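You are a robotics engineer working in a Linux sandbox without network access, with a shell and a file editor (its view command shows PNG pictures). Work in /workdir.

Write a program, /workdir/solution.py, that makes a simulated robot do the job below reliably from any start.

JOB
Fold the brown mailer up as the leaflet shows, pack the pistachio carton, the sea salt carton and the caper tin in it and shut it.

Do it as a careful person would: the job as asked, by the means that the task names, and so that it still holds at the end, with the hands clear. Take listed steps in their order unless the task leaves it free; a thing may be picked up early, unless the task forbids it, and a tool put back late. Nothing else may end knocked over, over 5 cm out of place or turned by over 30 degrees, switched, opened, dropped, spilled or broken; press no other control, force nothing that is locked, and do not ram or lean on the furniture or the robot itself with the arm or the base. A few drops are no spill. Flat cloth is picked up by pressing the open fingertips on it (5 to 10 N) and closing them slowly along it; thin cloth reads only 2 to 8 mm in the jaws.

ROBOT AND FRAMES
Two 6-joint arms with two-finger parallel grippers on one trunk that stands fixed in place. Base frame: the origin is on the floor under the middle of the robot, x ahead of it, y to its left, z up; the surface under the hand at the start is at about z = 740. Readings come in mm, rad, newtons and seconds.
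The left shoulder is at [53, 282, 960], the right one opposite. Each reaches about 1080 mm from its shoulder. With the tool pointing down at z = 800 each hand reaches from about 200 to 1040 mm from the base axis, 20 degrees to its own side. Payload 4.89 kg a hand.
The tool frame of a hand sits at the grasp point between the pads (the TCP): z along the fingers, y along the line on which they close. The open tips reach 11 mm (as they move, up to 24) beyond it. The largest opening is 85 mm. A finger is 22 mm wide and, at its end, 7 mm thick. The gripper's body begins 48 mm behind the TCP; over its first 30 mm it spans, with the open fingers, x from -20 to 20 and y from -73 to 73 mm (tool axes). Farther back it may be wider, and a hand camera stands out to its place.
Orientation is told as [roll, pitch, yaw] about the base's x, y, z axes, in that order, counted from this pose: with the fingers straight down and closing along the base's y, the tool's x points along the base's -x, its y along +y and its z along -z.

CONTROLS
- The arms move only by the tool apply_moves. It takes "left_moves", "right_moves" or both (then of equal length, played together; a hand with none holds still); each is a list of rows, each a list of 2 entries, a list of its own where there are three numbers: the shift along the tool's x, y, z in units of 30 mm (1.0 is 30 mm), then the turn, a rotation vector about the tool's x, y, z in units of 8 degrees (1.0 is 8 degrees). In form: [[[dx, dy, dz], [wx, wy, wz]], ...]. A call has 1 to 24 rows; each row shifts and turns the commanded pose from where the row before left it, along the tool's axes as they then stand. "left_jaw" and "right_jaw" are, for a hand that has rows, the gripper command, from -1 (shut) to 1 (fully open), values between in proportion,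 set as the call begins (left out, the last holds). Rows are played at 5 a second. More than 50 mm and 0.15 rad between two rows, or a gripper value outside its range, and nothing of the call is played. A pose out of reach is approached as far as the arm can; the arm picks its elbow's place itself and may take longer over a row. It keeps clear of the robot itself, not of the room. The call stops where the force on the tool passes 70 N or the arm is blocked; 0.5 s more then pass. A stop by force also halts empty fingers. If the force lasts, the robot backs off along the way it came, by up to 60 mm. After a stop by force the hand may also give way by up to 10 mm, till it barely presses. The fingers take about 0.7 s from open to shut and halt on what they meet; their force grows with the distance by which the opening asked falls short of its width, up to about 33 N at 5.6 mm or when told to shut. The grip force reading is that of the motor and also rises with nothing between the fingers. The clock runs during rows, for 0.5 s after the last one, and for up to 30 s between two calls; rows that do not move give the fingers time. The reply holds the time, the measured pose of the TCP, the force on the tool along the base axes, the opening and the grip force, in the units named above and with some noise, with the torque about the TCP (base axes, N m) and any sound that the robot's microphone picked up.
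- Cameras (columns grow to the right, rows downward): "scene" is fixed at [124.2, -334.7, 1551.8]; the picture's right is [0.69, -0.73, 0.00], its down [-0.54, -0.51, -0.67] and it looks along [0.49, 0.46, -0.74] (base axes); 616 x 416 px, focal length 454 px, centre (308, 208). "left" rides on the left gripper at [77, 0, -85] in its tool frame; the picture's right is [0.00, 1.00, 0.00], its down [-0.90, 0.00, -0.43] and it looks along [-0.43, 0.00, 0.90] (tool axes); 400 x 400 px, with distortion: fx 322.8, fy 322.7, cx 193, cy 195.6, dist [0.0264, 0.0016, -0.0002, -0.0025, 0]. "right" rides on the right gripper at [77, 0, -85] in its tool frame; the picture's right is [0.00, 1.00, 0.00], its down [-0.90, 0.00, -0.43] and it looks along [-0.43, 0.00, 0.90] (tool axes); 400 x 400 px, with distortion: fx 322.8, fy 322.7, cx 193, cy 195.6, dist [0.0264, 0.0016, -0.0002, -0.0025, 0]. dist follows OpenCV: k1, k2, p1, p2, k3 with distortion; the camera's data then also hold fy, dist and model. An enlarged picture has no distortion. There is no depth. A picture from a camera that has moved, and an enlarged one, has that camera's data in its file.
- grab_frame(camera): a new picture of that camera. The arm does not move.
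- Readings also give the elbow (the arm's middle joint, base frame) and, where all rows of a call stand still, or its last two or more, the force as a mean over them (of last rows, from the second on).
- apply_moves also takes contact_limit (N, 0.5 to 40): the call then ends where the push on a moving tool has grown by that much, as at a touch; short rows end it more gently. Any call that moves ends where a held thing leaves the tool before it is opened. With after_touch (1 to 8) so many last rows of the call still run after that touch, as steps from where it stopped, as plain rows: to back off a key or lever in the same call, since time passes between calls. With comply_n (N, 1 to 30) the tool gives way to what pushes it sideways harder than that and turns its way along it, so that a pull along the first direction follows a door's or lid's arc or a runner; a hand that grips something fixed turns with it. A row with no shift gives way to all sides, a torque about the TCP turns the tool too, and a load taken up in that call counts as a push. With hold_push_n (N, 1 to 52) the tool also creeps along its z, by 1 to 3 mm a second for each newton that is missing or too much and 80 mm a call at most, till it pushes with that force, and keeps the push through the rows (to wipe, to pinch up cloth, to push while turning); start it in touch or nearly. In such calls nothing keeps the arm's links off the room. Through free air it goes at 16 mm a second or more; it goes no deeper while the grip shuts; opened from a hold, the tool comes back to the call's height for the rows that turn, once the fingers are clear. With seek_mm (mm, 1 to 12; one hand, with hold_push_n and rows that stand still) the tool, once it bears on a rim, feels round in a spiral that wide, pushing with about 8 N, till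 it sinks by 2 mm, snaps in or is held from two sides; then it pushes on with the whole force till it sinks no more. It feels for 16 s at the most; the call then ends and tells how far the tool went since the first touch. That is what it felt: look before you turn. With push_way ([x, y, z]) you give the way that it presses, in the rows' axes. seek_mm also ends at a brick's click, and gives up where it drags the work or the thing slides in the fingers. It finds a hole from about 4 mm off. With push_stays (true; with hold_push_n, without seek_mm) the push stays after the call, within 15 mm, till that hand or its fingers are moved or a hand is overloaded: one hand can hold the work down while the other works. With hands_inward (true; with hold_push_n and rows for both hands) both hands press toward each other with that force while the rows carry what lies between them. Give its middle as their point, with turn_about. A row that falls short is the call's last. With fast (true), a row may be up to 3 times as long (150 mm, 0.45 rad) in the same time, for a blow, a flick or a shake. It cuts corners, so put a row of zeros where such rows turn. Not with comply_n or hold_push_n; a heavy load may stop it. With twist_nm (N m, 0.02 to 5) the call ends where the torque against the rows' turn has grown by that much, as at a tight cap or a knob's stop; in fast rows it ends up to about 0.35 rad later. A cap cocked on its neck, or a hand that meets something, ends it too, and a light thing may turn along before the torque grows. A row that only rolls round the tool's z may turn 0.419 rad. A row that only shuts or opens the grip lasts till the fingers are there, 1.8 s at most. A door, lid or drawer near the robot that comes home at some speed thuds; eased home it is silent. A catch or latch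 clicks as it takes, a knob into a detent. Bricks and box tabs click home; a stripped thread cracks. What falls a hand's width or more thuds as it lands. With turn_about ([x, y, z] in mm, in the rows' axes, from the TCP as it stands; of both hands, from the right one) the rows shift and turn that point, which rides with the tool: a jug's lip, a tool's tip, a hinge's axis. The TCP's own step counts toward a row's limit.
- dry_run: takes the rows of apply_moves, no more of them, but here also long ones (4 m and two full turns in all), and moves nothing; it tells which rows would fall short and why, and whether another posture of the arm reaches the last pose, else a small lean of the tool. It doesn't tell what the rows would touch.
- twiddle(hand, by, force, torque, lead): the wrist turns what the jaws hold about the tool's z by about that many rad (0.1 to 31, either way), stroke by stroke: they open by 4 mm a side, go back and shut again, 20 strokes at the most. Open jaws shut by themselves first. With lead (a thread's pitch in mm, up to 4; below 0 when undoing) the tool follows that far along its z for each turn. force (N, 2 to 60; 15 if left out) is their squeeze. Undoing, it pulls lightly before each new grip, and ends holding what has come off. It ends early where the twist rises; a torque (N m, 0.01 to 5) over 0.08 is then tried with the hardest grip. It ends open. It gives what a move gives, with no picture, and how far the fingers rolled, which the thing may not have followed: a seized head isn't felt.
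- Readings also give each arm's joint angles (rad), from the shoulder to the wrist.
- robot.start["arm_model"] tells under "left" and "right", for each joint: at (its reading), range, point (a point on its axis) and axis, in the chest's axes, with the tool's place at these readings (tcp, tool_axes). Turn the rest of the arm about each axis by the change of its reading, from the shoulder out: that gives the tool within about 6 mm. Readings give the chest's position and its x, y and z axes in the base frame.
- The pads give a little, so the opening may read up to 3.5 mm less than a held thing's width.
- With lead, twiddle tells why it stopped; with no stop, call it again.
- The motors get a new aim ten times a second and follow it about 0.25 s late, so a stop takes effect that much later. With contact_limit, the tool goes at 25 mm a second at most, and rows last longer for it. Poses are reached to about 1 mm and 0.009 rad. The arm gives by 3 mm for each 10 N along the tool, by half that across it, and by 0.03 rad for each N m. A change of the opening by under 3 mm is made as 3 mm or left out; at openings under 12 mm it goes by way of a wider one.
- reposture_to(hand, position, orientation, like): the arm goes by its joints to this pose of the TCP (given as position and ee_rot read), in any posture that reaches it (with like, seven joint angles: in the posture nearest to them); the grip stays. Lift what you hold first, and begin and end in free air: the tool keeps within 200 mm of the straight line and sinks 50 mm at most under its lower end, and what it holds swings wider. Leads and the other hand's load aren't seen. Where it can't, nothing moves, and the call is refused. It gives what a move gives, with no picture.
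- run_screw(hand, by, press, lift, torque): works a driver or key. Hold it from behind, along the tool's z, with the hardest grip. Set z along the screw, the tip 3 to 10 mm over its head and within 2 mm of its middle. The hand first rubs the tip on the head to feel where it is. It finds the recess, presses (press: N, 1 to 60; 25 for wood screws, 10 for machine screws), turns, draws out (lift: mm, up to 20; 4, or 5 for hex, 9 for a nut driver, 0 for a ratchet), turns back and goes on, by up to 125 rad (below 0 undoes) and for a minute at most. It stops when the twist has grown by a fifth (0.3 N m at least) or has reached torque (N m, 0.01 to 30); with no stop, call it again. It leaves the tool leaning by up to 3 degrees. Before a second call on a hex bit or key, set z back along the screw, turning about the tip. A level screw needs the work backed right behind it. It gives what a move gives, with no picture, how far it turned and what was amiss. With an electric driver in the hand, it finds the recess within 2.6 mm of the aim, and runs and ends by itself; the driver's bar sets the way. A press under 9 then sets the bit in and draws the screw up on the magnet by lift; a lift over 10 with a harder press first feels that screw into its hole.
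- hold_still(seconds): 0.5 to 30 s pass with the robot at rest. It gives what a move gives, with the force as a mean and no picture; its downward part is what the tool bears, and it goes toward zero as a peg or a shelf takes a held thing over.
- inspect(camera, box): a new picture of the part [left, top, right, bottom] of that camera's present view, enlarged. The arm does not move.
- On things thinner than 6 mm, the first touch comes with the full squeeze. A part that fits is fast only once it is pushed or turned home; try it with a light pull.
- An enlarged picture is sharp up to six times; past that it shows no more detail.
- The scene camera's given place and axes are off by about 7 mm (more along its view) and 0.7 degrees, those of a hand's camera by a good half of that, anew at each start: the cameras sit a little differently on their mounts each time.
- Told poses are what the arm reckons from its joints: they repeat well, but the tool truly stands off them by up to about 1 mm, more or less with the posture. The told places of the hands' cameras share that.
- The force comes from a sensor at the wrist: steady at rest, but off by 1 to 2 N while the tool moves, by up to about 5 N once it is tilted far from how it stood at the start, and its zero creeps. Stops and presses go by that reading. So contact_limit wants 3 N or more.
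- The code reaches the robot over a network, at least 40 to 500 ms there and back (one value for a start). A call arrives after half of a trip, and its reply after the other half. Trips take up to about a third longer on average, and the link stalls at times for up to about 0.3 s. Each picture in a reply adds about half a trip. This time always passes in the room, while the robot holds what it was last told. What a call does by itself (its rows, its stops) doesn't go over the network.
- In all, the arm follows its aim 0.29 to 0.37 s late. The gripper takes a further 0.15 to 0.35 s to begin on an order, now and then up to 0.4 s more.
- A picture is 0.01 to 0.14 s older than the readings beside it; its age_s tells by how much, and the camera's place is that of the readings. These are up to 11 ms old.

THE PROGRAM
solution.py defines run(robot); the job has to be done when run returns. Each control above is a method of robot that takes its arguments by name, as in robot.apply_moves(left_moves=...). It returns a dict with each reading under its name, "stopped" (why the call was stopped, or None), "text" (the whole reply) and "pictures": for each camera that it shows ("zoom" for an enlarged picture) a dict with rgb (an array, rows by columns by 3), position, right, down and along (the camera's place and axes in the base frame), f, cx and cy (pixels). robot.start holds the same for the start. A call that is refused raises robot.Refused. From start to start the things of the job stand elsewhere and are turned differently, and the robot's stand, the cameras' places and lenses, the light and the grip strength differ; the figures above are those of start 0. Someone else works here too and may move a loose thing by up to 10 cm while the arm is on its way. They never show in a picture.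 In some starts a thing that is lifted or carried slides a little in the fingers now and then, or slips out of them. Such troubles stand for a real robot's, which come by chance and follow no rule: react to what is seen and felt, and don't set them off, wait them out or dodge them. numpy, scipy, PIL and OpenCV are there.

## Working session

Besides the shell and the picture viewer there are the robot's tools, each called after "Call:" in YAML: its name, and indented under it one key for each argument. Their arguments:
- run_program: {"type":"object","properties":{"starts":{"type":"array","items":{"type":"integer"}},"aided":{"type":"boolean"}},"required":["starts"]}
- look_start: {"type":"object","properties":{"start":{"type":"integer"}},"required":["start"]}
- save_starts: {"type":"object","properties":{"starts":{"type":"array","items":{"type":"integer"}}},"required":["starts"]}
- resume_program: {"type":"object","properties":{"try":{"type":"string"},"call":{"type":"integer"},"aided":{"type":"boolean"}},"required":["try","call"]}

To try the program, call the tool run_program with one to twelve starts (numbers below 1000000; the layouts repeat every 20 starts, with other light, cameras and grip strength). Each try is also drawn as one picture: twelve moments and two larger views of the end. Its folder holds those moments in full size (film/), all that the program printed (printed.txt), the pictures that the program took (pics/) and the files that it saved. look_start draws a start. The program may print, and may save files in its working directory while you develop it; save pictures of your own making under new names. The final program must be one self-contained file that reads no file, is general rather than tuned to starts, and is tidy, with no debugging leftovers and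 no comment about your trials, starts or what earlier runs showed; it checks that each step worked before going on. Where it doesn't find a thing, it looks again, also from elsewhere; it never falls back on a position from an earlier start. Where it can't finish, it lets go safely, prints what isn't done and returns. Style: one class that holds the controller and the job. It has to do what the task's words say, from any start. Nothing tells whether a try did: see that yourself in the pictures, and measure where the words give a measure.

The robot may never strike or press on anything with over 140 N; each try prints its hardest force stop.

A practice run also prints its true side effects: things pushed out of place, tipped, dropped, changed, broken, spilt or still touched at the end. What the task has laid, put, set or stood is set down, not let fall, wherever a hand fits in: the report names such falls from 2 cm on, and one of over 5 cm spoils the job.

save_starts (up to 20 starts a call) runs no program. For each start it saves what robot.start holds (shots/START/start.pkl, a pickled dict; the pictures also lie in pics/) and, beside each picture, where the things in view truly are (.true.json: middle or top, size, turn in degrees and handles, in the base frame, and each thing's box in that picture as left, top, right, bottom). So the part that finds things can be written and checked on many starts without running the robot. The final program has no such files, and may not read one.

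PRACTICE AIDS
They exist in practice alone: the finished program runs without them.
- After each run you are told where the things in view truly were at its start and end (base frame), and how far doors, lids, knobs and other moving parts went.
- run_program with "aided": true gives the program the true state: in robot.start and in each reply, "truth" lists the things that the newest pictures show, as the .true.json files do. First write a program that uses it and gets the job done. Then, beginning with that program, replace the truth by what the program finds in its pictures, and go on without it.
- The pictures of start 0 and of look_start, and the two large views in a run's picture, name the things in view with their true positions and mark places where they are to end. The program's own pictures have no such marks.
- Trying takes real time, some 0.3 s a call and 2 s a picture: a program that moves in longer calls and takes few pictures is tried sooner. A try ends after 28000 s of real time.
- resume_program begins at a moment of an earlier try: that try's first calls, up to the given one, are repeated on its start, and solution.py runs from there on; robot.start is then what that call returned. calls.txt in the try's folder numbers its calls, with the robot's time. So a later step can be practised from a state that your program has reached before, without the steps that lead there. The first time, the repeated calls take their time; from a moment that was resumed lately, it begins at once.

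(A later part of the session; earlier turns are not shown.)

```bash
cd /workdir && cat dev/see.py
```

```text
    # ---------------------------------------------------------------- seeing

    @staticmethod
    def trace(corners, thickness):
        """Spots along a convex outline, each with three more: along the rim, outward, and on the upper face."""
        corners = np.c_[corners, np.zeros(len(corners))]
        spots = []
        for a, b in zip(corners, np.roll(corners, -1, 0)):
            length = np.linalg.norm(b - a)
            outward = np.cross((b - a) / length, (0, 0, 1))
            outward *= np.sign(outward @ (a - corners.mean(0)))
            offsets = np.array([(0, 0, 0), (b - a) / length, outward, (0, 0, thickness / 2)])
            shares = np.linspace(0.01, 0.99, int(length / 6) + 2)
            spots += [a + (b - a) * share + offsets for share in shares]
        return np.array(spots)

    def draw_up(self):
        """Parts of each thing, as name: (parent, point on the crease or height of a root, axis of the crease, rim)."""
        blank = {}
        for name, (parent, y, half) in MIDDLE_PANELS.items():
            rim = self.trace(half + [(-x, y) for x, y in half[::-1]], CARD)
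            blank[name] = (parent, np.array((0, y)) if parent else CARD / 2, np.array((np.sign(y), 0)), rim)
        for (hand, side), (name, (parent, x, corners)) in product(SIDE.items(), SIDE_PANELS.items()):
            parent = parent if parent in MIDDLE_PANELS else f"{hand} {parent}"
            rim = self.trace(np.array(corners) * (side, 1), CARD)
            blank[f"{hand} {name}"] = (parent, np.array((side * x, 0)), np.array((0, -side)), rim)
        parts = {"mailer": blank}
        for name, ((x, y, z), _, _) in GOODS.items():
            if x == y:  # Only the tin's top keeps its colour; its side mirrors what is around it.
                around = np.arange(0, 360, 15)
                level, rim = z, self.trace(np.c_[cos(around), sin(around)] * x / 2, 0)
            else:
                level, rim = z / 2, self.trace(np.array([(x, -y), (x, y), (-x, y), (-x, -y)]) / 2, z)
            parts[name] = {name: (None, level, None, rim)}
        return parts

    def rims(self, thing, values):
        """The rims of a thing's parts in the base frame."""
        poses = {}
        for name, (parent, crease, axis, rim) in self.parts[thing].items():
            if parent is None:
                poses[name] = self.place(values) @ shift(z=crease)
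            else:
                poses[name] = poses[parent] @ shift(*crease) @ turn(*axis * values[name]) @ shift(*-crease)
        return [carry(poses[name], part[3]) for name, part in self.parts[thing].items()]

    @staticmethod
    def project(view, points, mount=None):
        """Columns, rows and depths of points; `mount` tells how the camera sits off its given place."""
        mount = view["mount"] if mount is None else mount
        local = carry(np.linalg.inv(view["pose"] @ shift(*mount[:3]) @ turn(*mount[3:])), points)
        return view["centre"] + view["focal"] * local[..., :2] / np.maximum(local[..., 2:], 10), local[..., 2]

    def cover(self, view, solids, scale=1):
        """Mask of what convex solids cover in a picture."""
        mask = np.zeros(view["seen"][::scale, ::scale].shape, np.uint8)
        pixels, depth = self.project(view, np.concatenate(solids))
        pixels, cuts = np.rint(pixels * 16 / scale).astype(np.int32), np.cumsum([len(solid) for solid in solids])
        for spots, ahead in zip(np.split(pixels, cuts), np.split(depth > 10, cuts)):
            if ahead.any():
                cv2.fillConvexPoly(mask, cv2.convexHull(spots[ahead]), 1, shift=4)
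        return mask

    def silhouette(self, view, rims, scale=1):
        return self.cover(view, [np.r_[rim[:, 3], 2 * rim[:, 0] - rim[:, 3]] for rim in rims], scale)

    def gripper_solids(self, hand, whole):
        gap = self.state[hand + "_finger_gap"]
        tip, inner = self.tip_reach(gap), gap / 2 - 4
        boxes = [((-60, 48), (-48, 48), (-45, -330)), ((40, 102), (-20, 20), (-80, -130))] if whole else []
        for way in (-1, 1):
            boxes += [((-16, 16), (way * inner, way * (inner + 21)), (tip + 5, tip - 40)),
                      ((-22, 22), (way * inner, way * 78), (tip - 35, -90))]
        return [carry(self.measured(hand), list(product(*box))) for box in boxes]

    def view(self, camera, picture=None):
        """A picture with its camera, the pixels that count, and how much each looks like each thing (0 to 1)."""
        picture = picture or self.robot.grab_frame(camera=camera)["pictures"][camera]
        focal, centre = (picture["f"], picture.get("fy", picture["f"])), (picture["cx"], picture["cy"])
        lens = np.array([(focal[0], 0, centre[0]), (0, focal[1], centre[1]), (0, 0, 1)])
        rgb = cv2.undistort(np.asarray(picture["rgb"], np.float32), lens, np.array(picture.get("dist", np.zeros(5))))
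        light = np.log(cv2.GaussianBlur(rgb, (0, 0), 0.7) + 4)
        red, yellow = light[..., 0] - light[..., 1], light[..., 1] - light[..., 2]
        pale = (rgb[..., 1] > 110) & (abs(yellow - 0.04) < 0.12) & (abs(red) < 0.15)
        if camera not in self.white and pale.mean() > 0.1:
            self.white[camera] = np.median(red[pale]), np.median(yellow[pale])
        white = self.white.get(camera, (0.03, 0.06))
        red, yellow = red - white[0], yellow - white[1]
        looks = {"pistachio carton": np.minimum(-red / 0.22, yellow / 0.25),
                 "sea salt carton": np.minimum(-yellow / 0.36, 1 - red / 0.2),
                 "caper tin": np.minimum((yellow - 1.5 * np.maximum(red, 0) - 0.1) / 0.22, 1 + red / 0.1)}
        looks = {name: np.clip(look, 0, 1) for name, look in looks.items()}
        brown = np.clip(np.minimum(yellow / 0.2, (red + yellow) / 0.4), -0.3, 4)
        looks["mailer"] = np.where(np.max(list(looks.values()), 0) > 0.8, 0.55, brown)
        looks["table"] = (np.hypot(red, yellow) < 0.12) & (rgb[..., 1] > 0.55 * np.percentile(rgb[..., 1], 90))
        pose = np.eye(4)
        pose[:3] = np.column_stack([picture[key] for key in ("right", "down", "along", "position")])
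        view = {"camera": camera, "pose": pose, "mount": self.mounts[camera], "focal": np.array(focal),
                "centre": np.array(centre), "looks": looks, "shade": np.exp(light / 2), "seen": rgb.max(2) > 18}
        rows, columns = np.indices(red.shape)
        rays = np.dstack([(columns - centre[0]) / focal[0], (rows - centre[1]) / focal[1], np.ones(red.shape)]) @ pose[:3, :3].T
        view["ground"] = pose[:2, 3] + rays[..., :2] * (pose[2, 3] - TABLE) / np.maximum(-rays[..., 2:], 1e-3)
        hands = [solid for hand in HANDS for solid in self.gripper_solids(hand, hand != camera)]
        on_table = np.all((view["ground"] > TABLE_AREA[0]) & (view["ground"] < TABLE_AREA[1]), 2)
        view["seen"] &= on_table & (view["ground"][..., 0] > self.brink) & (self.cover(view, hands) == 0)
        view["seen"] = np.pad(view["seen"][4:-4, 4:-4], 4)
        return view

    def overlap(self, thing, views, values, scale=4):
        """How much more of the thing's colour than of others its silhouette covers."""
        rims, total = self.rims(thing, values), 0
        for view in views:
            votes = (np.clip(view["looks"][thing][::scale, ::scale], 0.2, 0.9) - 0.55) * view["seen"][::scale, ::scale]
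            total += np.sum(votes * self.silhouette(view, rims, scale))
        return total * scale ** 2

    def fill(self, thing, views, values):
        """The share of a thing's silhouette, as far as it is in sight, that has its colour."""
        rims = self.rims(thing, values)
        looks = np.concatenate([view["looks"][thing][view["seen"] & (self.silhouette(view, rims) > 0)] for view in views])
        return np.sum(looks > 0.5) / (len(looks) + 100)

    def climb(self, thing, views, values, steps):
        """Shifts and turns a thing by ever smaller steps while its overlap grows; returns overlap and values."""
        best = self.overlap(thing, views, values)
        for step in steps:
            before = -np.inf
            while best > before:
                before = best
                for key, way in product(PLACE, (-1, 1)):
                    trial = {**values, key: values[key] + way * step * (0.4 if key == "yaw" else 1)}
                    score = self.overlap(thing, views, trial)
                    if score > best:
                        best, values = score, trial
        return best, values

    def match_edges(self, thing, view, rims, reach):
        """Seeks the thing's edge across its silhouette.

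        Returns the spots at which it was found, their normals, its places along these, and how many spots are in sight.
        """
        pixels, depth = self.project(view, np.concatenate(rims))
        spot, along, outward, upward = (pixels[:, i] - (i > 0) * pixels[:, 0] for i in range(4))
        normal = along[:, ::-1] * (1, -1) / np.maximum(np.linalg.norm(along, axis=1, keepdims=True), 1e-9)
        normal *= np.sign(np.sum(normal * outward, 1, keepdims=True))
        spot = spot + upward * np.sign(np.sum(normal * upward, 1, keepdims=True))

        def across(picture, offsets):
            where = (spot[:, None] + normal[:, None] * np.reshape(offsets, (-1, 1))).astype(np.float32)
            return cv2.remap(np.asarray(picture, np.float32), where, None, cv2.INTER_LINEAR)

        free = across(self.silhouette(view, rims), (2.5, 4, 6)).max(1) < 0.3
        shown = np.flatnonzero(free & (across(view["seen"], (-5, 0, 5)).min(1) > 0.99) & (depth[:, 0] > 40))
        spot, normal = spot[shown], normal[shown]
        if not len(shown):
            return shown, normal, np.zeros(0), 0
        offsets = np.arange(-reach, reach + 0.1, 0.25)
        inside, outside = (sum(across(view["looks"][thing], offsets + way * d) for d in (1, 2, 3)) / 3 for way in (-1, 1))
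        step = np.linalg.norm(across(view["shade"], offsets - 1) - across(view["shade"], offsets + 1), axis=2)
        strength = np.tanh(2 * (inside - outside)) * np.sqrt(step) * (1 - 0.3 * np.clip(outside, 0, 1.5))
        peak = np.argmax(strength - 0.015 * abs(offsets), 1)
        found = (strength[np.arange(len(peak)), peak] > 0.3) & (abs(offsets[peak]) < reach)
        return shown[found], normal[found], (np.sum(normal * spot, 1) + offsets[peak])[found], len(shown)

    def edge_counts(self, thing, views, values, reach):
        """At how many spots of the thing's silhouette an edge is found, and how many are in sight."""
        rims = self.rims(thing, values)
        matches = [self.match_edges(thing, view, rims, reach) for view in views]
        return np.sum([(len(match[0]), match[3]) for match in matches], 0)

    def refine(self, thing, views, values, slack, calibrate=False):
        """Fits the values named in `slack` (with how far each may be off) to the edges in the pictures.

        Returns them and the share of the silhouette along which an edge was found.
        """
        cameras = sorted({view["camera"] for view in views}) if calibrate else []
        spread = np.r_[list(slack.values()), (3, 3, 3, 0.4, 0.4, 0.4) * len(cameras)]

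        def unpack(offsets):
            offsets = offsets * spread
            mounts = dict(zip(cameras, offsets[len(slack):].reshape(-1, 6)))
            return {**values, **{key: values[key] + offset for key, offset in zip(slack, offsets)}}, mounts

        def misses(offsets, matches):
            trial, mounts = unpack(offsets)
            spots, errors = np.concatenate(self.rims(thing, trial)), [2 * offsets]
            for view, (used, normal, edge, _) in zip(views, matches):
                pixels = self.project(view, spots[used][:, ::3], mounts.get(view["camera"]))[0]
                middle, face = np.sum(pixels * normal[:, None], 2).T
                errors.append(middle + abs(face - middle) - edge)
            return np.concatenate(errors)

        offsets, fitted = np.zeros(len(spread)), values
        for reach in (12, 7, 4, 3):
            matches = [self.match_edges(thing, view, self.rims(thing, fitted), reach) for view in views]
            offsets = least_squares(misses, offsets, args=(matches,), loss="cauchy", f_scale=reach / 4, max_nfev=12).x
            fitted, mounts = unpack(offsets)
            for camera, mount in mounts.items():
                self.mounts[camera][:] = mount
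        found, shown = self.edge_counts(thing, views, fitted, 3)
        return fitted, found / max(shown, 25)

    def search(self, thing, views, values, turned=180):
        """Tries the thing, `turned` by up to so much, wherever its colour shows; returns the best place."""
        spots = np.concatenate([view["ground"][view["seen"] & (view["looks"][thing] > 0.7)] for view in views])
        if len(spots) < 20:
            return values
        seeds = [{**values, "x": x, "y": y, "yaw": values["yaw"] + yaw} for yaw in range(-turned, turned + 1, 30)
                 for x, y in [np.median(spots, 0), *spots[len(spots) // 16::len(spots) // 8]]]
        seeds.sort(key=lambda seed: -self.overlap(thing, views, seed))
        seeds = [values, *{seed["yaw"]: seed for seed in seeds[::-1]}.values()]
        rough = sorted((self.climb(thing, views, seed, (30, 15)) for seed in seeds), key=lambda pair: -pair[0])
        return max((self.climb(thing, views, seed, (8, 4)) for _, seed in rough[:4]), key=lambda pair: pair[0])[1]
```

```bash
cd /workdir && sed -n 1,330p dev/act.py
```

```text
    def lookout(self, x, y, spin=90, height=325):
        """Pictures from both hands, held high on either side of a spot."""
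        frame = shift(np.clip(x, 450, 590), np.clip(y, -100, 370), TABLE) @ turn(z=-90)
        goals = {hand: self.pose((side * 140, 0, height), spin=side * spin, gap=85, frame=frame) for hand, side in SIDE.items()}
        with suppress(RuntimeError):
            self.move(goals, dict.fromkeys(HANDS, 85), pause=1)
        return [self.view(hand) for hand in HANDS]

    def side_views(self):
        """Pictures along the box from both ends, in which a lid that is ajar stands out."""
        self.move({hand: self.pose((side * 212, -15, 165), (side * 35, 0), side * 90, 85) for hand, side in SIDE.items()}, pause=1)
        return [self.view(hand) for hand in HANDS]

    def find_brink(self, views):
        """Notes how near to the robot the table is seen to come, and leaves the floor out of the views."""
        ahead = np.concatenate([view["ground"][view["seen"] & view["looks"]["table"], 0] for view in views])
        self.brink = min(np.percentile(np.r_[ahead, 400], 1), 400)
        for view in views:
            view["seen"] &= view["ground"][..., 0] > self.brink

    def find_blank(self):
        """Finds the flat blank, and from several views of it how the hands' cameras truly sit."""
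        self.mailer = self.search("mailer", [self.view(*item) for item in self.robot.start["pictures"].items()], self.mailer)
        for spot in (carry(self.frame, (0, 40, 0))[:2], (500, 250), (500, -50)):
            views = self.lookout(*spot)
            self.find_brink(views)
            self.mailer = self.search("mailer", views, self.mailer)
            x, y, _ = carry(self.frame, (0, 30, 0))
            views += self.lookout(x, y, 90, 170) + self.lookout(x - 40, y, 0, 260)
            self.mailer, share = self.refine("mailer", views, self.mailer, {"x": 20, "y": 20, "yaw": 10}, calibrate=True)
            if share > 0.8:
                return
        raise RuntimeError("the flat mailer was not found")

    def survey(self, worked=()):
        """Measures from above where the mailer lies, and how far the `worked` creases are folded."""
        slack = {name: 3 for name in self.parts["mailer"] if not name.endswith(("floor", "wall top", "inner wall"))}
        slack.update(x=15, y=15, yaw=8)
        ranges = {"back wall": range(78, 98)} if self.mailer["back wall"] > 70 and len(self.rolled) < 2 else {}
        ranges.update(dict.fromkeys(worked, range(-30, 106, 3)))

        def folded(name, angle):
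            """A side that has been rolled springs back about equally in all three of its creases."""
            hand = name.split()[0]
            rolled = name.endswith("outer wall") and hand in self.rolled
            return dict.fromkeys([name] + [f"{hand} wall top", f"{hand} inner wall"] * rolled, angle)

        def fit(values):
            values = self.refine("mailer", views, values, {key: slack[key] for key in PLACE})[0]
            for name, angles in ranges.items():
                trials = [{**values, **folded(name, angle)} for angle in (values[name], *angles)]
                values = max(trials, key=lambda trial: self.edge_counts("mailer", views, trial, 5) @ (2, -1)
                             - 0.15 * abs(trial[name] - self.mailer[name]))
            return self.refine("mailer", views, values, slack)

        for ahead, aside in ((10, 0), (-50, -70), (60, 70)):
            views = self.lookout(self.mailer["x"] + ahead, self.mailer["y"] + aside)
            values, share = fit(self.mailer)
            if share < 0.85:
                values, share = max((values, share), fit(self.search("mailer", views, self.mailer, 90)), key=lambda pair: pair[1])
            if share > 0.7:
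                if "lid" in worked:
                    self.mailer = {**self.mailer, **{key: values[key] for key in PLACE}}
                    views += self.side_views()
                    self.withdraw()
                    values, _ = fit(self.mailer)
                for key in (*PLACE, *ranges):
                    self.mailer = {**self.mailer, **folded(key, values[key])}
                return views
        raise RuntimeError("the mailer was lost from sight")

    def glance(self):
        """Makes sure, from where the hands are, that the mailer has not been moved."""
        found, shown = self.edge_counts("mailer", [self.view(hand) for hand in HANDS], self.mailer, 10)
        if self.wary and found < 0.6 * shown - 1:
            raise RuntimeError("the mailer is no longer where it was")

    @staticmethod
    def distance(a, b):
        """How far apart two places are, a degree counting as 2 mm."""
        return np.linalg.norm((a["x"] - b["x"], a["y"] - b["y"], 2 * wrap(a["yaw"] - b["yaw"])))

    def approach(self, goals, gaps, height=95):
        """Comes down to poses at the mailer, with a last look from `height`."""
        self.travel({hand: self.raised(goal, height) for hand, goal in goals.items()}, gaps)
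        self.glance()
        self.move(goals, speed=25)

    # ---------------------------------------------------------------- shifting the mailer

    def ways_to(self, station):
        """Ways of the flat blank toward a station; it is turned in the free strip between robot and leaflet."""
        swing = wrap(station["yaw"] - self.mailer["yaw"])
        for lane in (355, 325, 295):
            way = []
            for yaw in self.mailer["yaw"] + np.linspace(0, swing, int(abs(swing) / 6) + 1):
                x, y = np.concatenate(self.rims("mailer", {**self.mailer, "x": 0, "y": 0, "yaw": yaw}))[:, 0, :2].T
                ahead = max(675 - x.max(), 190 - x.min(), 378, self.brink + 90)
                way.append(shift(ahead, lane - y.mean(), TABLE) @ turn(z=yaw))
            if abs(swing) < 15:
                way = [self.place(station)]
            yield between(self.frame, way[0], np.linspace(0, 1, 8)) + way[1:]

    def sliding(self, spots, way, z):
        """Poses of the shut fingers at two spots of the blank along its way, with the cameras turned apart."""
        middle = heading(way[len(way) // 2])
        return {hand: [self.pose((*spot, z), spin=bearing - middle, frame=frame) for frame in way]
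                for hand, spot, bearing in zip(HANDS, spots, (-160, -10))}

    def plan_slide(self, station):
        """Spots for the fingers, and as much of a way to the station as the arms can follow them on."""
        spots = [(side * x, y) for side in (-1, 1) for x, y in ((210, 0), (125, 95), (125, -95), (105, 200), (30, 280))]
        pairs = np.array([pair for pair in product(spots + [(0, -95)], repeat=2) if np.hypot(*np.subtract(*pair)) > 240])
        plans = []
        for rank, way in enumerate(self.ways_to(station)):
            left, right = np.array([(pairs @ frame[:2, :2].T + frame[:2, 3]) @ (1, 1j) for frame in way]).T
            bearing = np.angle(left - right, deg=True)
            rooms = np.min([2 * (70 - abs(wrap(bearing - 95))), np.minimum(left.real, right.real) - max(250, self.brink),
                            abs(left - ARM_BASE) - 330, abs(right - ARM_BASE) - 320,
                            290 - abs(abs(right - ARM_BASE.conjugate()) - 610)], 0)
            for pair, room in zip(pairs, np.minimum.accumulate(rooms, 1)):
                scores = (np.minimum(room, 30 + room / 20) + 3 * np.arange(len(way)))[7:23] - 4 * rank
                plans.append((scores.max(), pair, way[:8 + scores.argmax()]))
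        for _, pair, way in sorted(plans, key=lambda plan: -plan[0])[:12]:
            above, down = self.sliding(pair, way, 150), self.sliding(pair, way, 0)
            if self.reaches({hand: above[hand][:1] + down[hand] for hand in HANDS}):
                return pair, way
        raise RuntimeError("the blank is out of reach")

    def slide_blank(self, station):
        """Slides the flat blank under two fingers."""
        spots, way = self.plan_slide(station)

        def start(z):
            return {hand: poses[0] for hand, poses in self.sliding(spots, way, z).items()}

        self.move(start(150), dict.fromkeys(HANDS, 0))
        self.approach(start(CARD + 5), {})
        self.move(start(CARD - 6), speed=4)
        if self.move(self.sliding(spots, way, CARD - 6), limit=30):
            raise RuntimeError("the blank sticks")
        self.mailer.update(zip(PLACE, (*way[-1][:2, 3], heading(way[-1]))))

    def slide_box(self, station):
        """Takes the mailer by its front wall and slides it to a station."""
        def grip(frame, z):
            return self.pose((35, -64, z), spin=90, frame=frame)

        self.approach({"right": grip(self.frame, 38), "left": self.aside("left")}, {"right": 45}, 125)
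        self.pinch_card("right")
        self.move({"right": [grip(frame, 38) for frame in between(self.frame, self.place(station), np.linspace(0.1, 1, 10))]})
        self.mailer.update(station)
        self.let_go("right", 45)

    def aside(self, hand):
        """A pose from which an idle hand watches the mailer."""
        frame = shift(max(self.mailer["x"], 480), self.mailer["y"], TABLE) @ turn(z=-90)
        return self.pose((SIDE[hand] * 240, -10, 300), (SIDE[hand] * 15, 0), SIDE[hand] * 90, 85, frame=frame)

    # ---------------------------------------------------------------- folding the box

    def hover(self, x, y, lean=(0, 0), spin=0):
        return self.touch((x, y, CARD + 4), (0, 0, 1), lean, spin)

    def pin(self, hand, newtons):
        """Presses the card down with fingers that hover 4 mm over it."""
        self.move({hand: shift(z=-4 - 0.4 * newtons) @ self.aim[hand]}, speed=5)

    def pry_start(self, frame, reach, gap, spin):
        return self.pose((0, -reach - 20, 8), (0, 0), spin, gap, frame=frame)

    def pry(self, hand, frame, hinge, length, angle, gap, spin, push, lean=38):
        """Gets both fingers under a flap that opens toward -Y of `frame` and stands at `angle`.

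        If it lies flat, one finger lifts its edge by friction, and the other, still on the table, takes it over.
        """
        half, edge, lift = gap / 2 + 3, -hinge - length * cos(angle), 10
        push += (0, 1.2, -0.8, 2.4)[self.retries % 4]

        def finger(which, y, z, roll, yaw):
            return self.pose((which * half, y, z), (roll, 0), spin, gap, yaw, (which * half, 11, 0), frame)

        def under(height, depth, tilt, roll, yaw, more):
            point = (-half, -hinge - np.sqrt(length ** 2 - height ** 2) + more, height)
            return self.pose(point, (roll, -tilt), spin, gap, yaw, (-half, 11, depth), frame)

        if length * sin(angle) < 16:
            roll, inset = -np.degrees((lift - 1) / (2 * half)), edge + push + lift ** 2 / (2 * length)
            self.move({hand: finger(1, edge - 7, 3, 1.5, 4)})
            top = self.feel({hand: finger(1, edge - 7, -2, 1.5, 4)})[hand] - 2
            self.move({hand: finger(1, edge + push, top - 1.2, 1.5, 4)}, speed=4, pause=1)
            self.move({hand: [finger(1, inset, top + lift, roll, 4), finger(1, inset, top + lift, roll, 0),
                              finger(-1, inset, top + 1, roll, -4)]}, speed=3, swing=2)
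            self.move({hand: [under(14, 9, 12, roll * 0.6, -4, push), under(23, 10, 28, 0, -3, push * 0.7)]}, speed=6, swing=4)
        else:
            self.move({hand: [under(20, 20, lean, 0, 0, -35), under(20, 20, lean, 0, 0, -10)]}, speed=10)
        self.move({hand: under(32, 15, lean, 0, 0, 0)}, speed=6, swing=4)

    def wall_push(self, frame, hinge, angle, radius, lean, gap, spin):
        """Pose in which both fingertips bear on the outside of a wall that opens toward -Y of `frame`."""
        point = (0, -hinge - radius * cos(angle) - CARD / 2 * sin(angle),
                 radius * sin(angle) + CARD / 2 * (1 - cos(angle)))
        return self.pose(point, (0, -lean), spin, gap, at=(0, 11, 0), frame=frame)

    def overfold(self, hand, frame, spin, start, leans):
        """Presses a wall far over and holds it there, so that it springs back to upright."""
        def push(angle):
            radius, lean = np.interp(angle, (130, 155), (53, 51)), np.interp(angle, (95, 150), leans)
            return self.wall_push(frame, 64, angle, radius, lean, 85, spin)

        self.move({hand: [push(a) for a in np.r_[start:141:10, 145:161:3]]})
        self.wait(25)
        self.move({hand: [push(a) for a in range(145, 64, -10)]})

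    def fold_front_wall(self):
        frame = self.frame
        self.approach({"right": self.pry_start(frame, 132.3, 85, 0), "left": self.hover(20, 35, (0, 25))},
                      {"right": 85, "left": 0})
        self.pin("left", 45)
        self.pry("right", frame, 64, 68.3, self.mailer["front wall"], 85, 0, 4.0)
        self.overfold("right", frame, 0, 40, (38, 25))
        self.mailer.update({f"{hand} front ear": EAR_SET for hand in HANDS})

    def fold_back_wall(self):
        """Lifts wall and lid together by the far edge, then goes down behind them to fold the wall's crease."""
        frame = self.frame @ turn(z=180)
        self.approach({"left": self.pry_start(frame, 318.5, 85, 180), "right": self.hover(160, 0, (35, -15))},
                      {"left": 85, "right": 0})
        self.pin("right", 35)
        self.pry("left", frame, 64, 254.5, self.mailer["back wall"], 85, 180, 2.0, 35)
        way = [self.pose((0, -64 - 254 * cos(a), 254 * sin(a)), (0, -35), 180, 85, at=(0, 11, 18), frame=frame)
               for a in range(10, 56, 3)]
        way += [self.wall_push(frame, 64, a, 232, np.interp(a, (70, 100), (35, 55)), 85, 180) for a in range(60, 105, 4)]
        self.move({"left": way})
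        self.move({"left": [self.wall_push(frame, 64, 95, radius, 55, 85, 180) for radius in (232, 53)]}, speed=20)
        self.overfold("left", frame, 180, 100, (55, 18))
        self.mailer.update({f"{hand} back ear": EAR_SET for hand in HANDS})
        self.move({"left": [self.wall_push(frame, 64, 70, 80, 55, 85, 180), self.wall_push(frame, 64, 74, 290, 35, 85, 180)]})

    def fold_ears(self, hand):
        """Sweeps both ears of a side far in, so that they spring back to square."""
        side, other = SIDE[hand], OTHER[hand]

        def push(end, angle):
            z = np.interp(angle, (10, 80, 160), (13, 20, 15))
            point = np.array([side * (99.9 + 47 * cos(angle)), end * (64.6 - 47 * sin(angle)), z])
            normal = np.array([side * sin(angle), end * cos(angle), 0])
            marks = (-50, 0, 45, 90, 160)
            outward = (48, 48, 46, 35, 15) if end > 0 else (24, 20, 28, 36, 16)
            behind = (-3, 7, -3, -15, -22) if end > 0 else (2, 13, 9, 2, -12)
            lean = (side * np.interp(angle, marks, outward), end * np.interp(angle, marks, behind))
            return self.touch(point + normal * CARD / 2, normal, lean)

        self.approach({other: self.pose((-side * 195, 0, CARD + 4), spin=-side * 90, gap=85),
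                       hand: self.pose((side * 220, -20, 110), (side * 35, 0))}, {other: 85, hand: 0})
        self.pin(other, 40)
        for end in (1, -1):
            beside = [self.pose((side * 190, end * y, 35), (side * (46 if end > 0 else 24), -end * 4)) for y in (30, 130)]
            self.move({hand: beside + [push(end, a) for a in range(-60, 166, 15)]})
            self.move({hand: [push(end, a) for a in range(150, 59, -15)] + [self.pose((side * 170, 0, 60), (side * 35, 0))]})

    def raise_side(self, hand):
        side, other = SIDE[hand], OTHER[hand]
        frame = self.frame @ turn(z=side * 90)
        self.approach({hand: self.pry_start(frame, 248, 62, 0), other: self.hover(0, -12, (-side * 15, 0), -side * 90)},
                      {hand: 62, other: 0}, 115)
        self.pin(other, 40)
        self.pry(hand, frame, 103.3, 144.7, self.mailer[hand + " outer wall"], 62, 0, 2.5)
        way = [self.pose((0, -103.3 - 144.7 * cos(a), 144.7 * sin(a)), (0, -38), 0, 62, at=(0, 11, 20), frame=frame)
               for a in range(20, 51, 6)]
        way += [self.wall_push(frame, 103.3, a, np.interp(a, (56, 86), (120, 58)), 38, 62, 0) for a in range(56, 93, 6)]
        self.move({hand: way})
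        self.move({hand: way[:-9:-1] + [self.pose((0, -260, 60), (0, -38), 0, 62, frame=frame)]})

    def roll_side(self, hand):
        """One finger rolls the inner wall over the ears while the other backs the outer wall; then the tabs go home."""
        side, other = SIDE[hand], OTHER[hand]

        def finger(which, x, z, lean, gap=50):
            return self.pose((side * x, -10, z), (side * lean, 0), gap=gap, at=(side * which * gap / 2, 0, 0))

        def squeeze(z, lean):
            return finger(1, 104.6 - 37 * min(sin(lean), 0), z, lean, self.state[hand + "_finger_gap"])

        if hand in self.rolled:
            way = [finger(1, 215, 35, 50)] + [finger(1, 106 + 60 * cos(a), 60 * sin(a), lean) for a, lean in
                                              ((25, 50), (40, 50), (55, 48), (68, 42), (80, 32), (90, 20))]
        else:
            way = [finger(-1, 255, 65, 50)] + [finger(-1, 103.3 + 120 * cos(a) + 5 * sin(a), 120 * sin(a), 50) for a in range(36, 91, 9)]
            way += [finger(1, *mark) for mark in ((122, 82, 50), (107, 76, 50), (106, 70, 35), (106, 62, 15))]
        self.approach({hand: way[0], other: self.hover(-side * 10, -4, (-side * 30, 0), -side * 90)}, {hand: 50, other: 0}, 115)
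        self.pin(other, 35)
        self.rolled.add(hand)
        if self.move({hand: way + [finger(1, 106, 50, 3), finger(1, 106, 30, 0)]}, limit=30):
            raise RuntimeError("the inner wall jams")
        self.pinching.add(hand)
        for gap, z in ((36, 20), (26, 14)):
            self.move({hand: finger(1, 104.6, z, 0, gap)}, {hand: gap}, pause=1)
        self.move({hand: squeeze(13, -5)})
        for _ in range(6):  # Rocking lifts the inner wall, whose tabs rub over the floor, by the finger's friction.
            self.move({hand: squeeze(17, 6)}, {hand: 0}, swing=2, pause=1)
            if self.state[hand + "_finger_gap"] < 12:
                break
            self.move({hand: squeeze(14, -5)}, swing=3)
        for z in (23, 23, 11, 3, -2):
            self.move({hand: squeeze(z, 0)}, speed=3, swing=2, pause=1)
            if self.clicks >= 2:
                break
        self.move({hand: squeeze(self.measured(hand)[2, 3] - TABLE - 26, 0)}, speed=4)
        self.let_go(hand, 30)
        self.move({hand: [self.pose((side * 100, -10, 55), gap=30), self.pose((side * 118, -25, 110), gap=30)]}, speed=15)

    def press_side(self, hand):
        """Presses on a rolled wall till its tabs click home."""
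        def over(z):
            return self.pose((SIDE[hand] * 99, -5, z), (0, -8))

        self.approach({hand: over(84), OTHER[hand]: self.aside(OTHER[hand])}, {hand: 0}, 150)
        for z in (62, 57, 52):
            self.move({hand: over(z)}, speed=3, pause=2)
            if self.clicks >= 2:
                break
        self.move({hand: over(84)}, speed=10)

    # ---------------------------------------------------------------- packing

    def spot_good(self, name, views, z=None):
        """Seeks a good in pictures, where it was last seen and elsewhere; tells whether it was found."""
        slack = {"x": 15, "y": 15, "yaw": 15, **({"z": 5} if z is None else {})}
        last = {**self.goods.get(name, dict.fromkeys(PLACE, 0.0)), "z": BOARD / 2 if z is None else z}
```

```bash
cd /workdir && sed -n 331,800p dev/act.py
```

```text
        fits = [self.refine(name, views, seed, slack) for seed in (last, self.search(name, views, last, 90))]
        values, share = max(fits, key=lambda fit: fit[1] + self.fill(name, views, fit[0]))
        found = share > (0.55 if z is None else 0.2) and self.fill(name, views, values) > 0.55
        if found:
            across, along, _ = GOODS[name][0]
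            self.goods[name] = {**values, "yaw": last["yaw"] + (across != along) * wrap(values["yaw"] - last["yaw"], 180)}
        return found

    def find_good(self, name):
        """Looks for a good from one place after another."""
        spots = [(500, -190), (640, -250), (440, -290), (470, 0), (620, -50)]
        if name in self.goods:
            spots.insert(0, (np.clip(self.goods[name]["x"] - 30, 450, 640), np.clip(self.goods[name]["y"], -290, 50)))
        for x, y in spots:
            self.move({"left": self.aside("left"),
                       "right": self.pose((0, 0, 310), (0, 12), gap=85, frame=shift(x, y, TABLE) @ turn(z=-90))},
                      {"right": 85}, pause=1)
            if self.spot_good(name, [self.view("right")]):
                return
        raise RuntimeError(f"the {name} was not found")

    def in_box(self, name):
        """Where a good lies in the mailer's frame."""
        return np.linalg.solve(self.frame, self.place(self.goods[name]))

    def plan_grip(self, name):
        """The hand, heading and lean with which a good can be reached."""
        (across, along, _), _, leans = GOODS[name]
        good = self.goods[name]
        yaws = range(0, 360, 30) if across == along else (good["yaw"], good["yaw"] + 180)
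        for hand, lean, yaw in product(HANDS[::-1], leans, sorted(yaws, key=lambda yaw: abs(wrap(yaw + 90)))):
            grip = self.grip(name, {**good, "yaw": yaw}, lean)
            if hand == "left":
                self.move({"right": self.pose((0, 0, 320), frame=shift(640, -480, TABLE) @ turn(z=-90))})
            if self.reaches({hand: [self.raised(grip, 320), shift(z=100) @ grip, shift(-4, 4 * -SIDE[hand]) @ grip]}):
                return hand, yaw, lean
        raise RuntimeError(f"the {name} is out of reach")

    def resting(self, good):
        """The pose of a good on the board or on the table, whichever it was seen nearer to."""
        return self.place({**good, "z": BOARD * (good["z"] > BOARD / 3)})

    def grip(self, name, good, lean):
        return self.pose((0, 0, 3.5 + 11 * sin(lean)), (0, -lean), gap=GOODS[name][0][0], frame=self.resting(good))

    def close_in(self, name):
        """Brings a hand down to just over a good, with a look from each height; returns the hand and its grip."""
        opening = min(GOODS[name][0][0] + (24, 10)[self.retries % 2], 85)
        for _ in range(4):
            self.find_good(name)
            if np.all(abs(self.in_box(name)[:2, 3]) < (125, 85)):
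                raise RuntimeError(f"the {name} lies too close to the walls")
            hand, self.goods[name]["yaw"], lean = self.plan_grip(name)
            for height, gap in ((60, 85), (25, opening)):
                before = self.goods[name]
                self.travel({hand: shift(z=height) @ self.grip(name, before, lean)}, {hand: gap})
                if not self.spot_good(name, [self.view(hand)]) or self.distance(self.goods[name], before) > 22:
                    break
            else:
                return hand, self.grip(name, self.goods[name], lean)
            self.withdraw()
        raise RuntimeError(f"the {name} does not stay in sight")

    def pick(self, name):
        """Grips a good and lifts it a little; returns the good's pose in the tool's frame."""
        across = GOODS[name][0][0]
        hand, grip = self.close_in(name)
        if self.move({hand: [shift(z=22) @ grip, grip]}, speed=3, limit=5):
            if self.aim[hand][2, 3] > grip[2, 3] + 7:
                raise RuntimeError(f"the fingers met something at the {name}")
            self.move({hand: shift(z=2) @ self.aim[hand]})
        self.pinch(hand, across - 4)
        if self.state[hand + "_grasp_force"] < 3:
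            raise RuntimeError(f"the fingers missed the {name}")
        self.load = hand
        held = np.linalg.solve(self.aim[hand], self.resting(self.goods[name]))
        self.move({hand: shift(z=32) @ self.aim[hand]}, speed=12)
        return held

    def pack(self, name):
        (across, _, _), spot, _ = GOODS[name]
        held = self.pick(name)
        hand = self.load

        def holding(x, y, z):
            return self.frame @ shift(spot[0] + x, spot[1] + y, CARD + z) @ np.linalg.inv(held)

        self.move({hand: holding(240, -70, 38)}, speed=30)
        self.glance()
        hanging = self.measured(hand) @ held
        self.goods[name] = dict(zip(PLACE, (*hanging[:2, 3], heading(hanging))), z=hanging[2, 3] - TABLE)
        if self.spot_good(name, [self.view(hand)], self.goods[name]["z"]):  # It may have slid in the fingers.
            held = np.linalg.solve(self.measured(hand), self.place(self.goods[name]))
        self.move({hand: [holding(240, -70, 90), holding(0, -45, 90), holding(0, 0, 80)]}, speed=30)
        if not self.move({hand: [holding(0, 0, 75), holding(0, 0, 26)]}, speed=5, limit=5):
            self.move({hand: holding(0, 0, -2)}, speed=2, limit=4)
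        if (self.aim[hand] @ held)[2, 3] > TABLE + 35:
            raise RuntimeError(f"the {name} does not go in")
        self.load = None
        self.let_go(hand, across + 6)
        self.move({hand: shift(z=30) @ self.aim[hand]}, speed=12)
        self.move({hand: [holding(0, 0, 70), holding(0, -50, 100)]}, speed=20)

    def shove(self, name):
        """Pushes a good on to the left wall, where the open gripper cannot set it; the left hand backs the wall."""
        def brace(x, z):
            return self.pose((x, 0, z), (-50, 0), -90, 85, at=(11, 0, 0))

        lying, half = self.in_box(name), np.array(GOODS[name][0][:2]) / 2
        start, y = lying[0, 3] + abs(lying[0, :2]) @ half + 18, np.clip(lying[1, 3], -15, 15)
        push = [self.pose((x, y, z), (0, -10)) for x, z in ((start, 30), (start, 12), (-27, 12), (-10, 12), (-10, 75))]
        self.approach({"left": brace(-180, 100), "right": self.pose((10, -45, 100), (0, -10))}, {"left": 85, "right": 0})
        self.move({"left": [brace(-125, 58), brace(-107, 58)], "right": [shift(z=45) @ push[0], push[0]]}, speed=15)
        self.move({"right": push[1:3]}, speed=4, limit=8)
        self.move({"right": push[3:] + [self.pose((10, -45, 100), (0, -10))], "left": [brace(-125, 58), brace(-180, 100)]}, speed=15)

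    # ---------------------------------------------------------------- shutting

    def fold_wing(self, hand):
        """Sweeps a wing in with one finger, then squeezes it against the lid with both."""
        side, other = SIDE[hand], OTHER[hand]

        def hold(z):
            return self.pose((-side * 0.36 * (z - 45), -65.5, z), (-side * 20, 0), -side * 90)

        def push(angle, gap, radius=45):
            point = (side * (91.8 + radius * cos(angle) + 9 * sin(angle)),
                     68 - radius * sin(angle) + gap / 2 + np.interp(angle, (0, 135), (10, -2)), 120)
            return self.pose(point, (side * 50, 0), side * 90, gap)

        self.approach({other: hold(95), hand: push(30, 0, 120)}, {other: 36, hand: 0})
        self.move({other: hold(45)}, speed=20)
        self.pinch_card(other)
        self.move({hand: [push(-10, 0, 100), push(-25, 0)]})
        self.move({hand: [push(a, 0) for a in range(-15, 61, 15)]}, speed=8)
        self.move({hand: push(40, 0)})
        self.move({hand: push(30, 64)}, {hand: 64}, speed=10)
        self.move({hand: [push(a, 64) for a in range(45, 136, 15)]}, speed=8)
        self.move({}, {hand: 12}, pause=5 + 15 * min(self.retries, 1))
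        self.let_go(hand, 64)
        self.move({hand: [push(a, 64) for a in (120, 100, 80, 60)] + [push(40, 64, 110)]}, speed=15)
        self.let_go(other, 36)

    @staticmethod
    def tuck(angle, fold):
        """Frame on the tuck flap's crease, z along the flap and y toward its outside, with the lid at `angle`."""
        return shift(0, 66.4, 69.3) @ turn(x=angle) @ shift(z=124.5) @ turn(x=fold)

    def backing(self):
        """The way of the left fingers to the outside of the back wall."""
        return [self.touch(point, (0, 1, 0), (-55, 14)) for point in ((-220, 95, 110), (-25, 95, 45), (-25, 68, 45))]

    def back_up(self, right, gap):
        """Sets the left fingers behind the back wall, and the right hand at a pose."""
        way = self.backing()
        self.approach({"left": way[0], "right": right}, {"left": 0, "right": gap})
        self.move({"left": way[1]})
        self.move({"left": way[2]}, speed=8)

    def fold_tuck(self):
        def grip(fold, out=0):
            frame = self.frame @ self.tuck(-2, fold)
            return self.pose((-25, 0, 38), (25, 0), 90, frame=frame) @ shift(z=-out)

        start = np.clip(self.mailer["tuck flap"], 0, 30)
        self.back_up(grip(start, 70), 60)
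        self.move({"right": grip(start)})
        self.pinch_card("right")
        self.move({"right": [grip(a) for a in np.linspace(start, 80 + 5 * min(self.retries, 2), 17)]})
        self.move({"right": [grip(a) for a in range(75, 34, -5)]})
        self.let_go("right", 62)
        self.move({"right": grip(35, 60), "left": self.backing()[::-1]})

    def shut(self):
        """Leads the tuck flap, between open fingers, in behind the front wall, and presses the lid down."""
        def straddle(angle, fold, radius, lean):
            point = carry(self.tuck(angle, fold), (-25, CARD / 2, radius))
            corner = np.interp(angle + fold - lean, (70, 110), (7, 0))
            return self.pose(point, (12, -lean), 90, 62, at=(11, -31 - corner, 0))

        self.back_up(straddle(-2, 15, 75, 0), 62)
        unloaded = self.force("right")
        marks = [(0, 25, 50, 0), (4, 55, 50, 0), (9, 85, 50, 0), (20, 94, 50, 0), (30, 102, 50, 0), (45, 110, 48, 5),
                 (58, 112, 42, 11), (69, 108, 32, 7)]
        for a, b in zip(marks, marks[1:]):
            touched = self.move({"right": [straddle(*mark) for mark in np.linspace(a, b, 5)]}, speed=5, limit=14)
            if touched or np.linalg.norm(self.force("right") - unloaded) > 18:
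                raise RuntimeError("the lid jams")
        for y, z, lean in ((-56, 78, 2), (-60, 78, -5), (-61, 77, -8), (-61, 76, -10), (-61, 75, -13)):
            press = self.pose((-25, y, z), (12, -lean), 90, 62, at=(11, -31, 0))
            if self.move({"right": press}, speed=3, swing=1.5, pause=1, limit=30):
                break
        self.move({"right": self.raised(self.aim["right"], 160)}, speed=15)
        self.move({"left": self.backing()[::-1]})

    def press_lid(self):
        """Presses home a lid whose tuck flap is in but that stands ajar."""
        def over(z):
            return self.pose((25, -48, z), (0, -8))

        self.approach({"right": over(125), "left": self.aside("left")}, {"right": 0}, 170)
        self.move({"right": over(63)}, speed=3, pause=3, limit=40)
        self.move({"right": over(125)}, speed=10)

    # ---------------------------------------------------------------- the job

    def attempt(self, action, *arguments, creases=None):
        """Does an action, clears the hands and looks at the result; `creases` tells the angles it should leave."""
        creases, finished = creases or {}, True
        try:
            action(*arguments)
            self.mailer.update(creases)
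        except (RuntimeError, self.robot.Refused) as why:
            print(f"Broke off {action.__name__.replace('_', ' ')}: {why}")
            finished = False
        self.withdraw()
        believed = self.mailer
        views = self.survey(creases)
        self.wary = finished or self.distance(believed, self.mailer) > 3
        return views

    def bring(self, station):
        """Sees to it that the mailer lies at a station."""
        station = dict(zip(PLACE, station), z=0.0)
        for _ in range(8):
            if self.distance(self.mailer, station) < 14:
                return
            self.attempt(self.slide_box if self.mailer["front wall"] > 70 else self.slide_blank, station)
        raise RuntimeError("the mailer could not be moved into place")

    def fold(self, station, creases, leeway, action, *arguments):
        """Repeats an action until its creases stay folded to within `leeway` of their angles."""
        for self.retries in range(6):
            self.bring(station)
            self.attempt(action, *arguments, creases=creases)
            if all(self.mailer[name] > angle - leeway for name, angle in creases.items()):
                return
        raise RuntimeError(f"the {' and '.join(creases)} would not stay folded")

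    def lock_side(self, hand):
        """Rolls a side over and presses on it until both of its tabs have clicked."""
        wall, presses, self.clicks = f"{hand} outer wall", 0, 0
        for self.retries in range(7):
            standing = self.mailer[wall] > 80
            if standing and presses >= (1 if self.clicks >= 2 else 2):
                return
            presses += standing
            self.bring(SIDE_STATION)
            self.attempt(self.press_side if standing else self.roll_side, hand, creases={wall: 90})
        raise RuntimeError(f"the {hand} wall would not lock")

    def fold_box(self):
        self.find_blank()
        self.fold(WALL_STATION, {"front wall": 89}, 7, self.fold_front_wall)
        self.fold(WALL_STATION, {"back wall": 89}, 7, self.fold_back_wall)
        for hand in HANDS[::-1]:
            self.fold(SIDE_STATION, {f"{hand} back ear": 85, f"{hand} front ear": 85}, 25, self.fold_ears, hand)
        for hand in HANDS:
            self.fold(SIDE_STATION, {f"{hand} outer wall": 44}, 12, self.raise_side, hand)
        for hand in HANDS[::-1]:
            self.lock_side(hand)

    def packed(self, name, views):
        """Tells whether the views show a good through the opening of the box."""
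        opening = carry(self.frame, list(product((-93, 93), (-61, 61), [68])))
        inside = [{**view, "seen": view["seen"] & (self.cover(view, [opening]) > 0)} for view in views]
        return self.spot_good(name, inside, CARD) and np.all(abs(self.in_box(name)[:2, 3]) < (85, 55))

    def pack_goods(self):
        for name in GOODS:
            for self.retries in range(6):
                self.bring(LID_STATION)
                if self.packed(name, self.attempt(self.pack, name)):
                    break
            else:
                raise RuntimeError(f"the {name} could not be put in")
            for _ in range(3 if name == "pistachio carton" else 0):
                if self.packed(name, self.attempt(self.shove, name)) and self.in_box(name)[0, 3] < -54:
                    break

    def close_lid(self):
        for _ in range(5):
            if self.mailer["lid"] < 15:
                for hand in HANDS[::-1]:
                    self.fold(LID_STATION, {f"{hand} lid wing": 93}, 10, self.fold_wing, hand)
                if self.mailer["tuck flap"] < 20:
                    self.fold(LID_STATION, {"tuck flap": 35}, 15, self.fold_tuck)
            self.attempt(self.press_lid if self.mailer["lid"] > 68 else self.shut, creases={"lid": 90, "tuck flap": 90})
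            if self.mailer["lid"] > 86:
                return
        raise RuntimeError("the lid would not stay shut")

    def work(self):
        stages = {"folding the box": self.fold_box, "packing the goods": self.pack_goods, "shutting the lid": self.close_lid}
        for done, stage in enumerate(stages.values()):
            try:
                stage()
            except (RuntimeError, self.robot.Refused) as why:
                with suppress(self.robot.Refused):
                    self.withdraw()
                print(f"Not done: {', '.join(list(stages)[done:])} ({why}).")
                return
        print("The mailer is folded, packed and shut.")


def run(robot):
    MailerPacker(robot).work()
```

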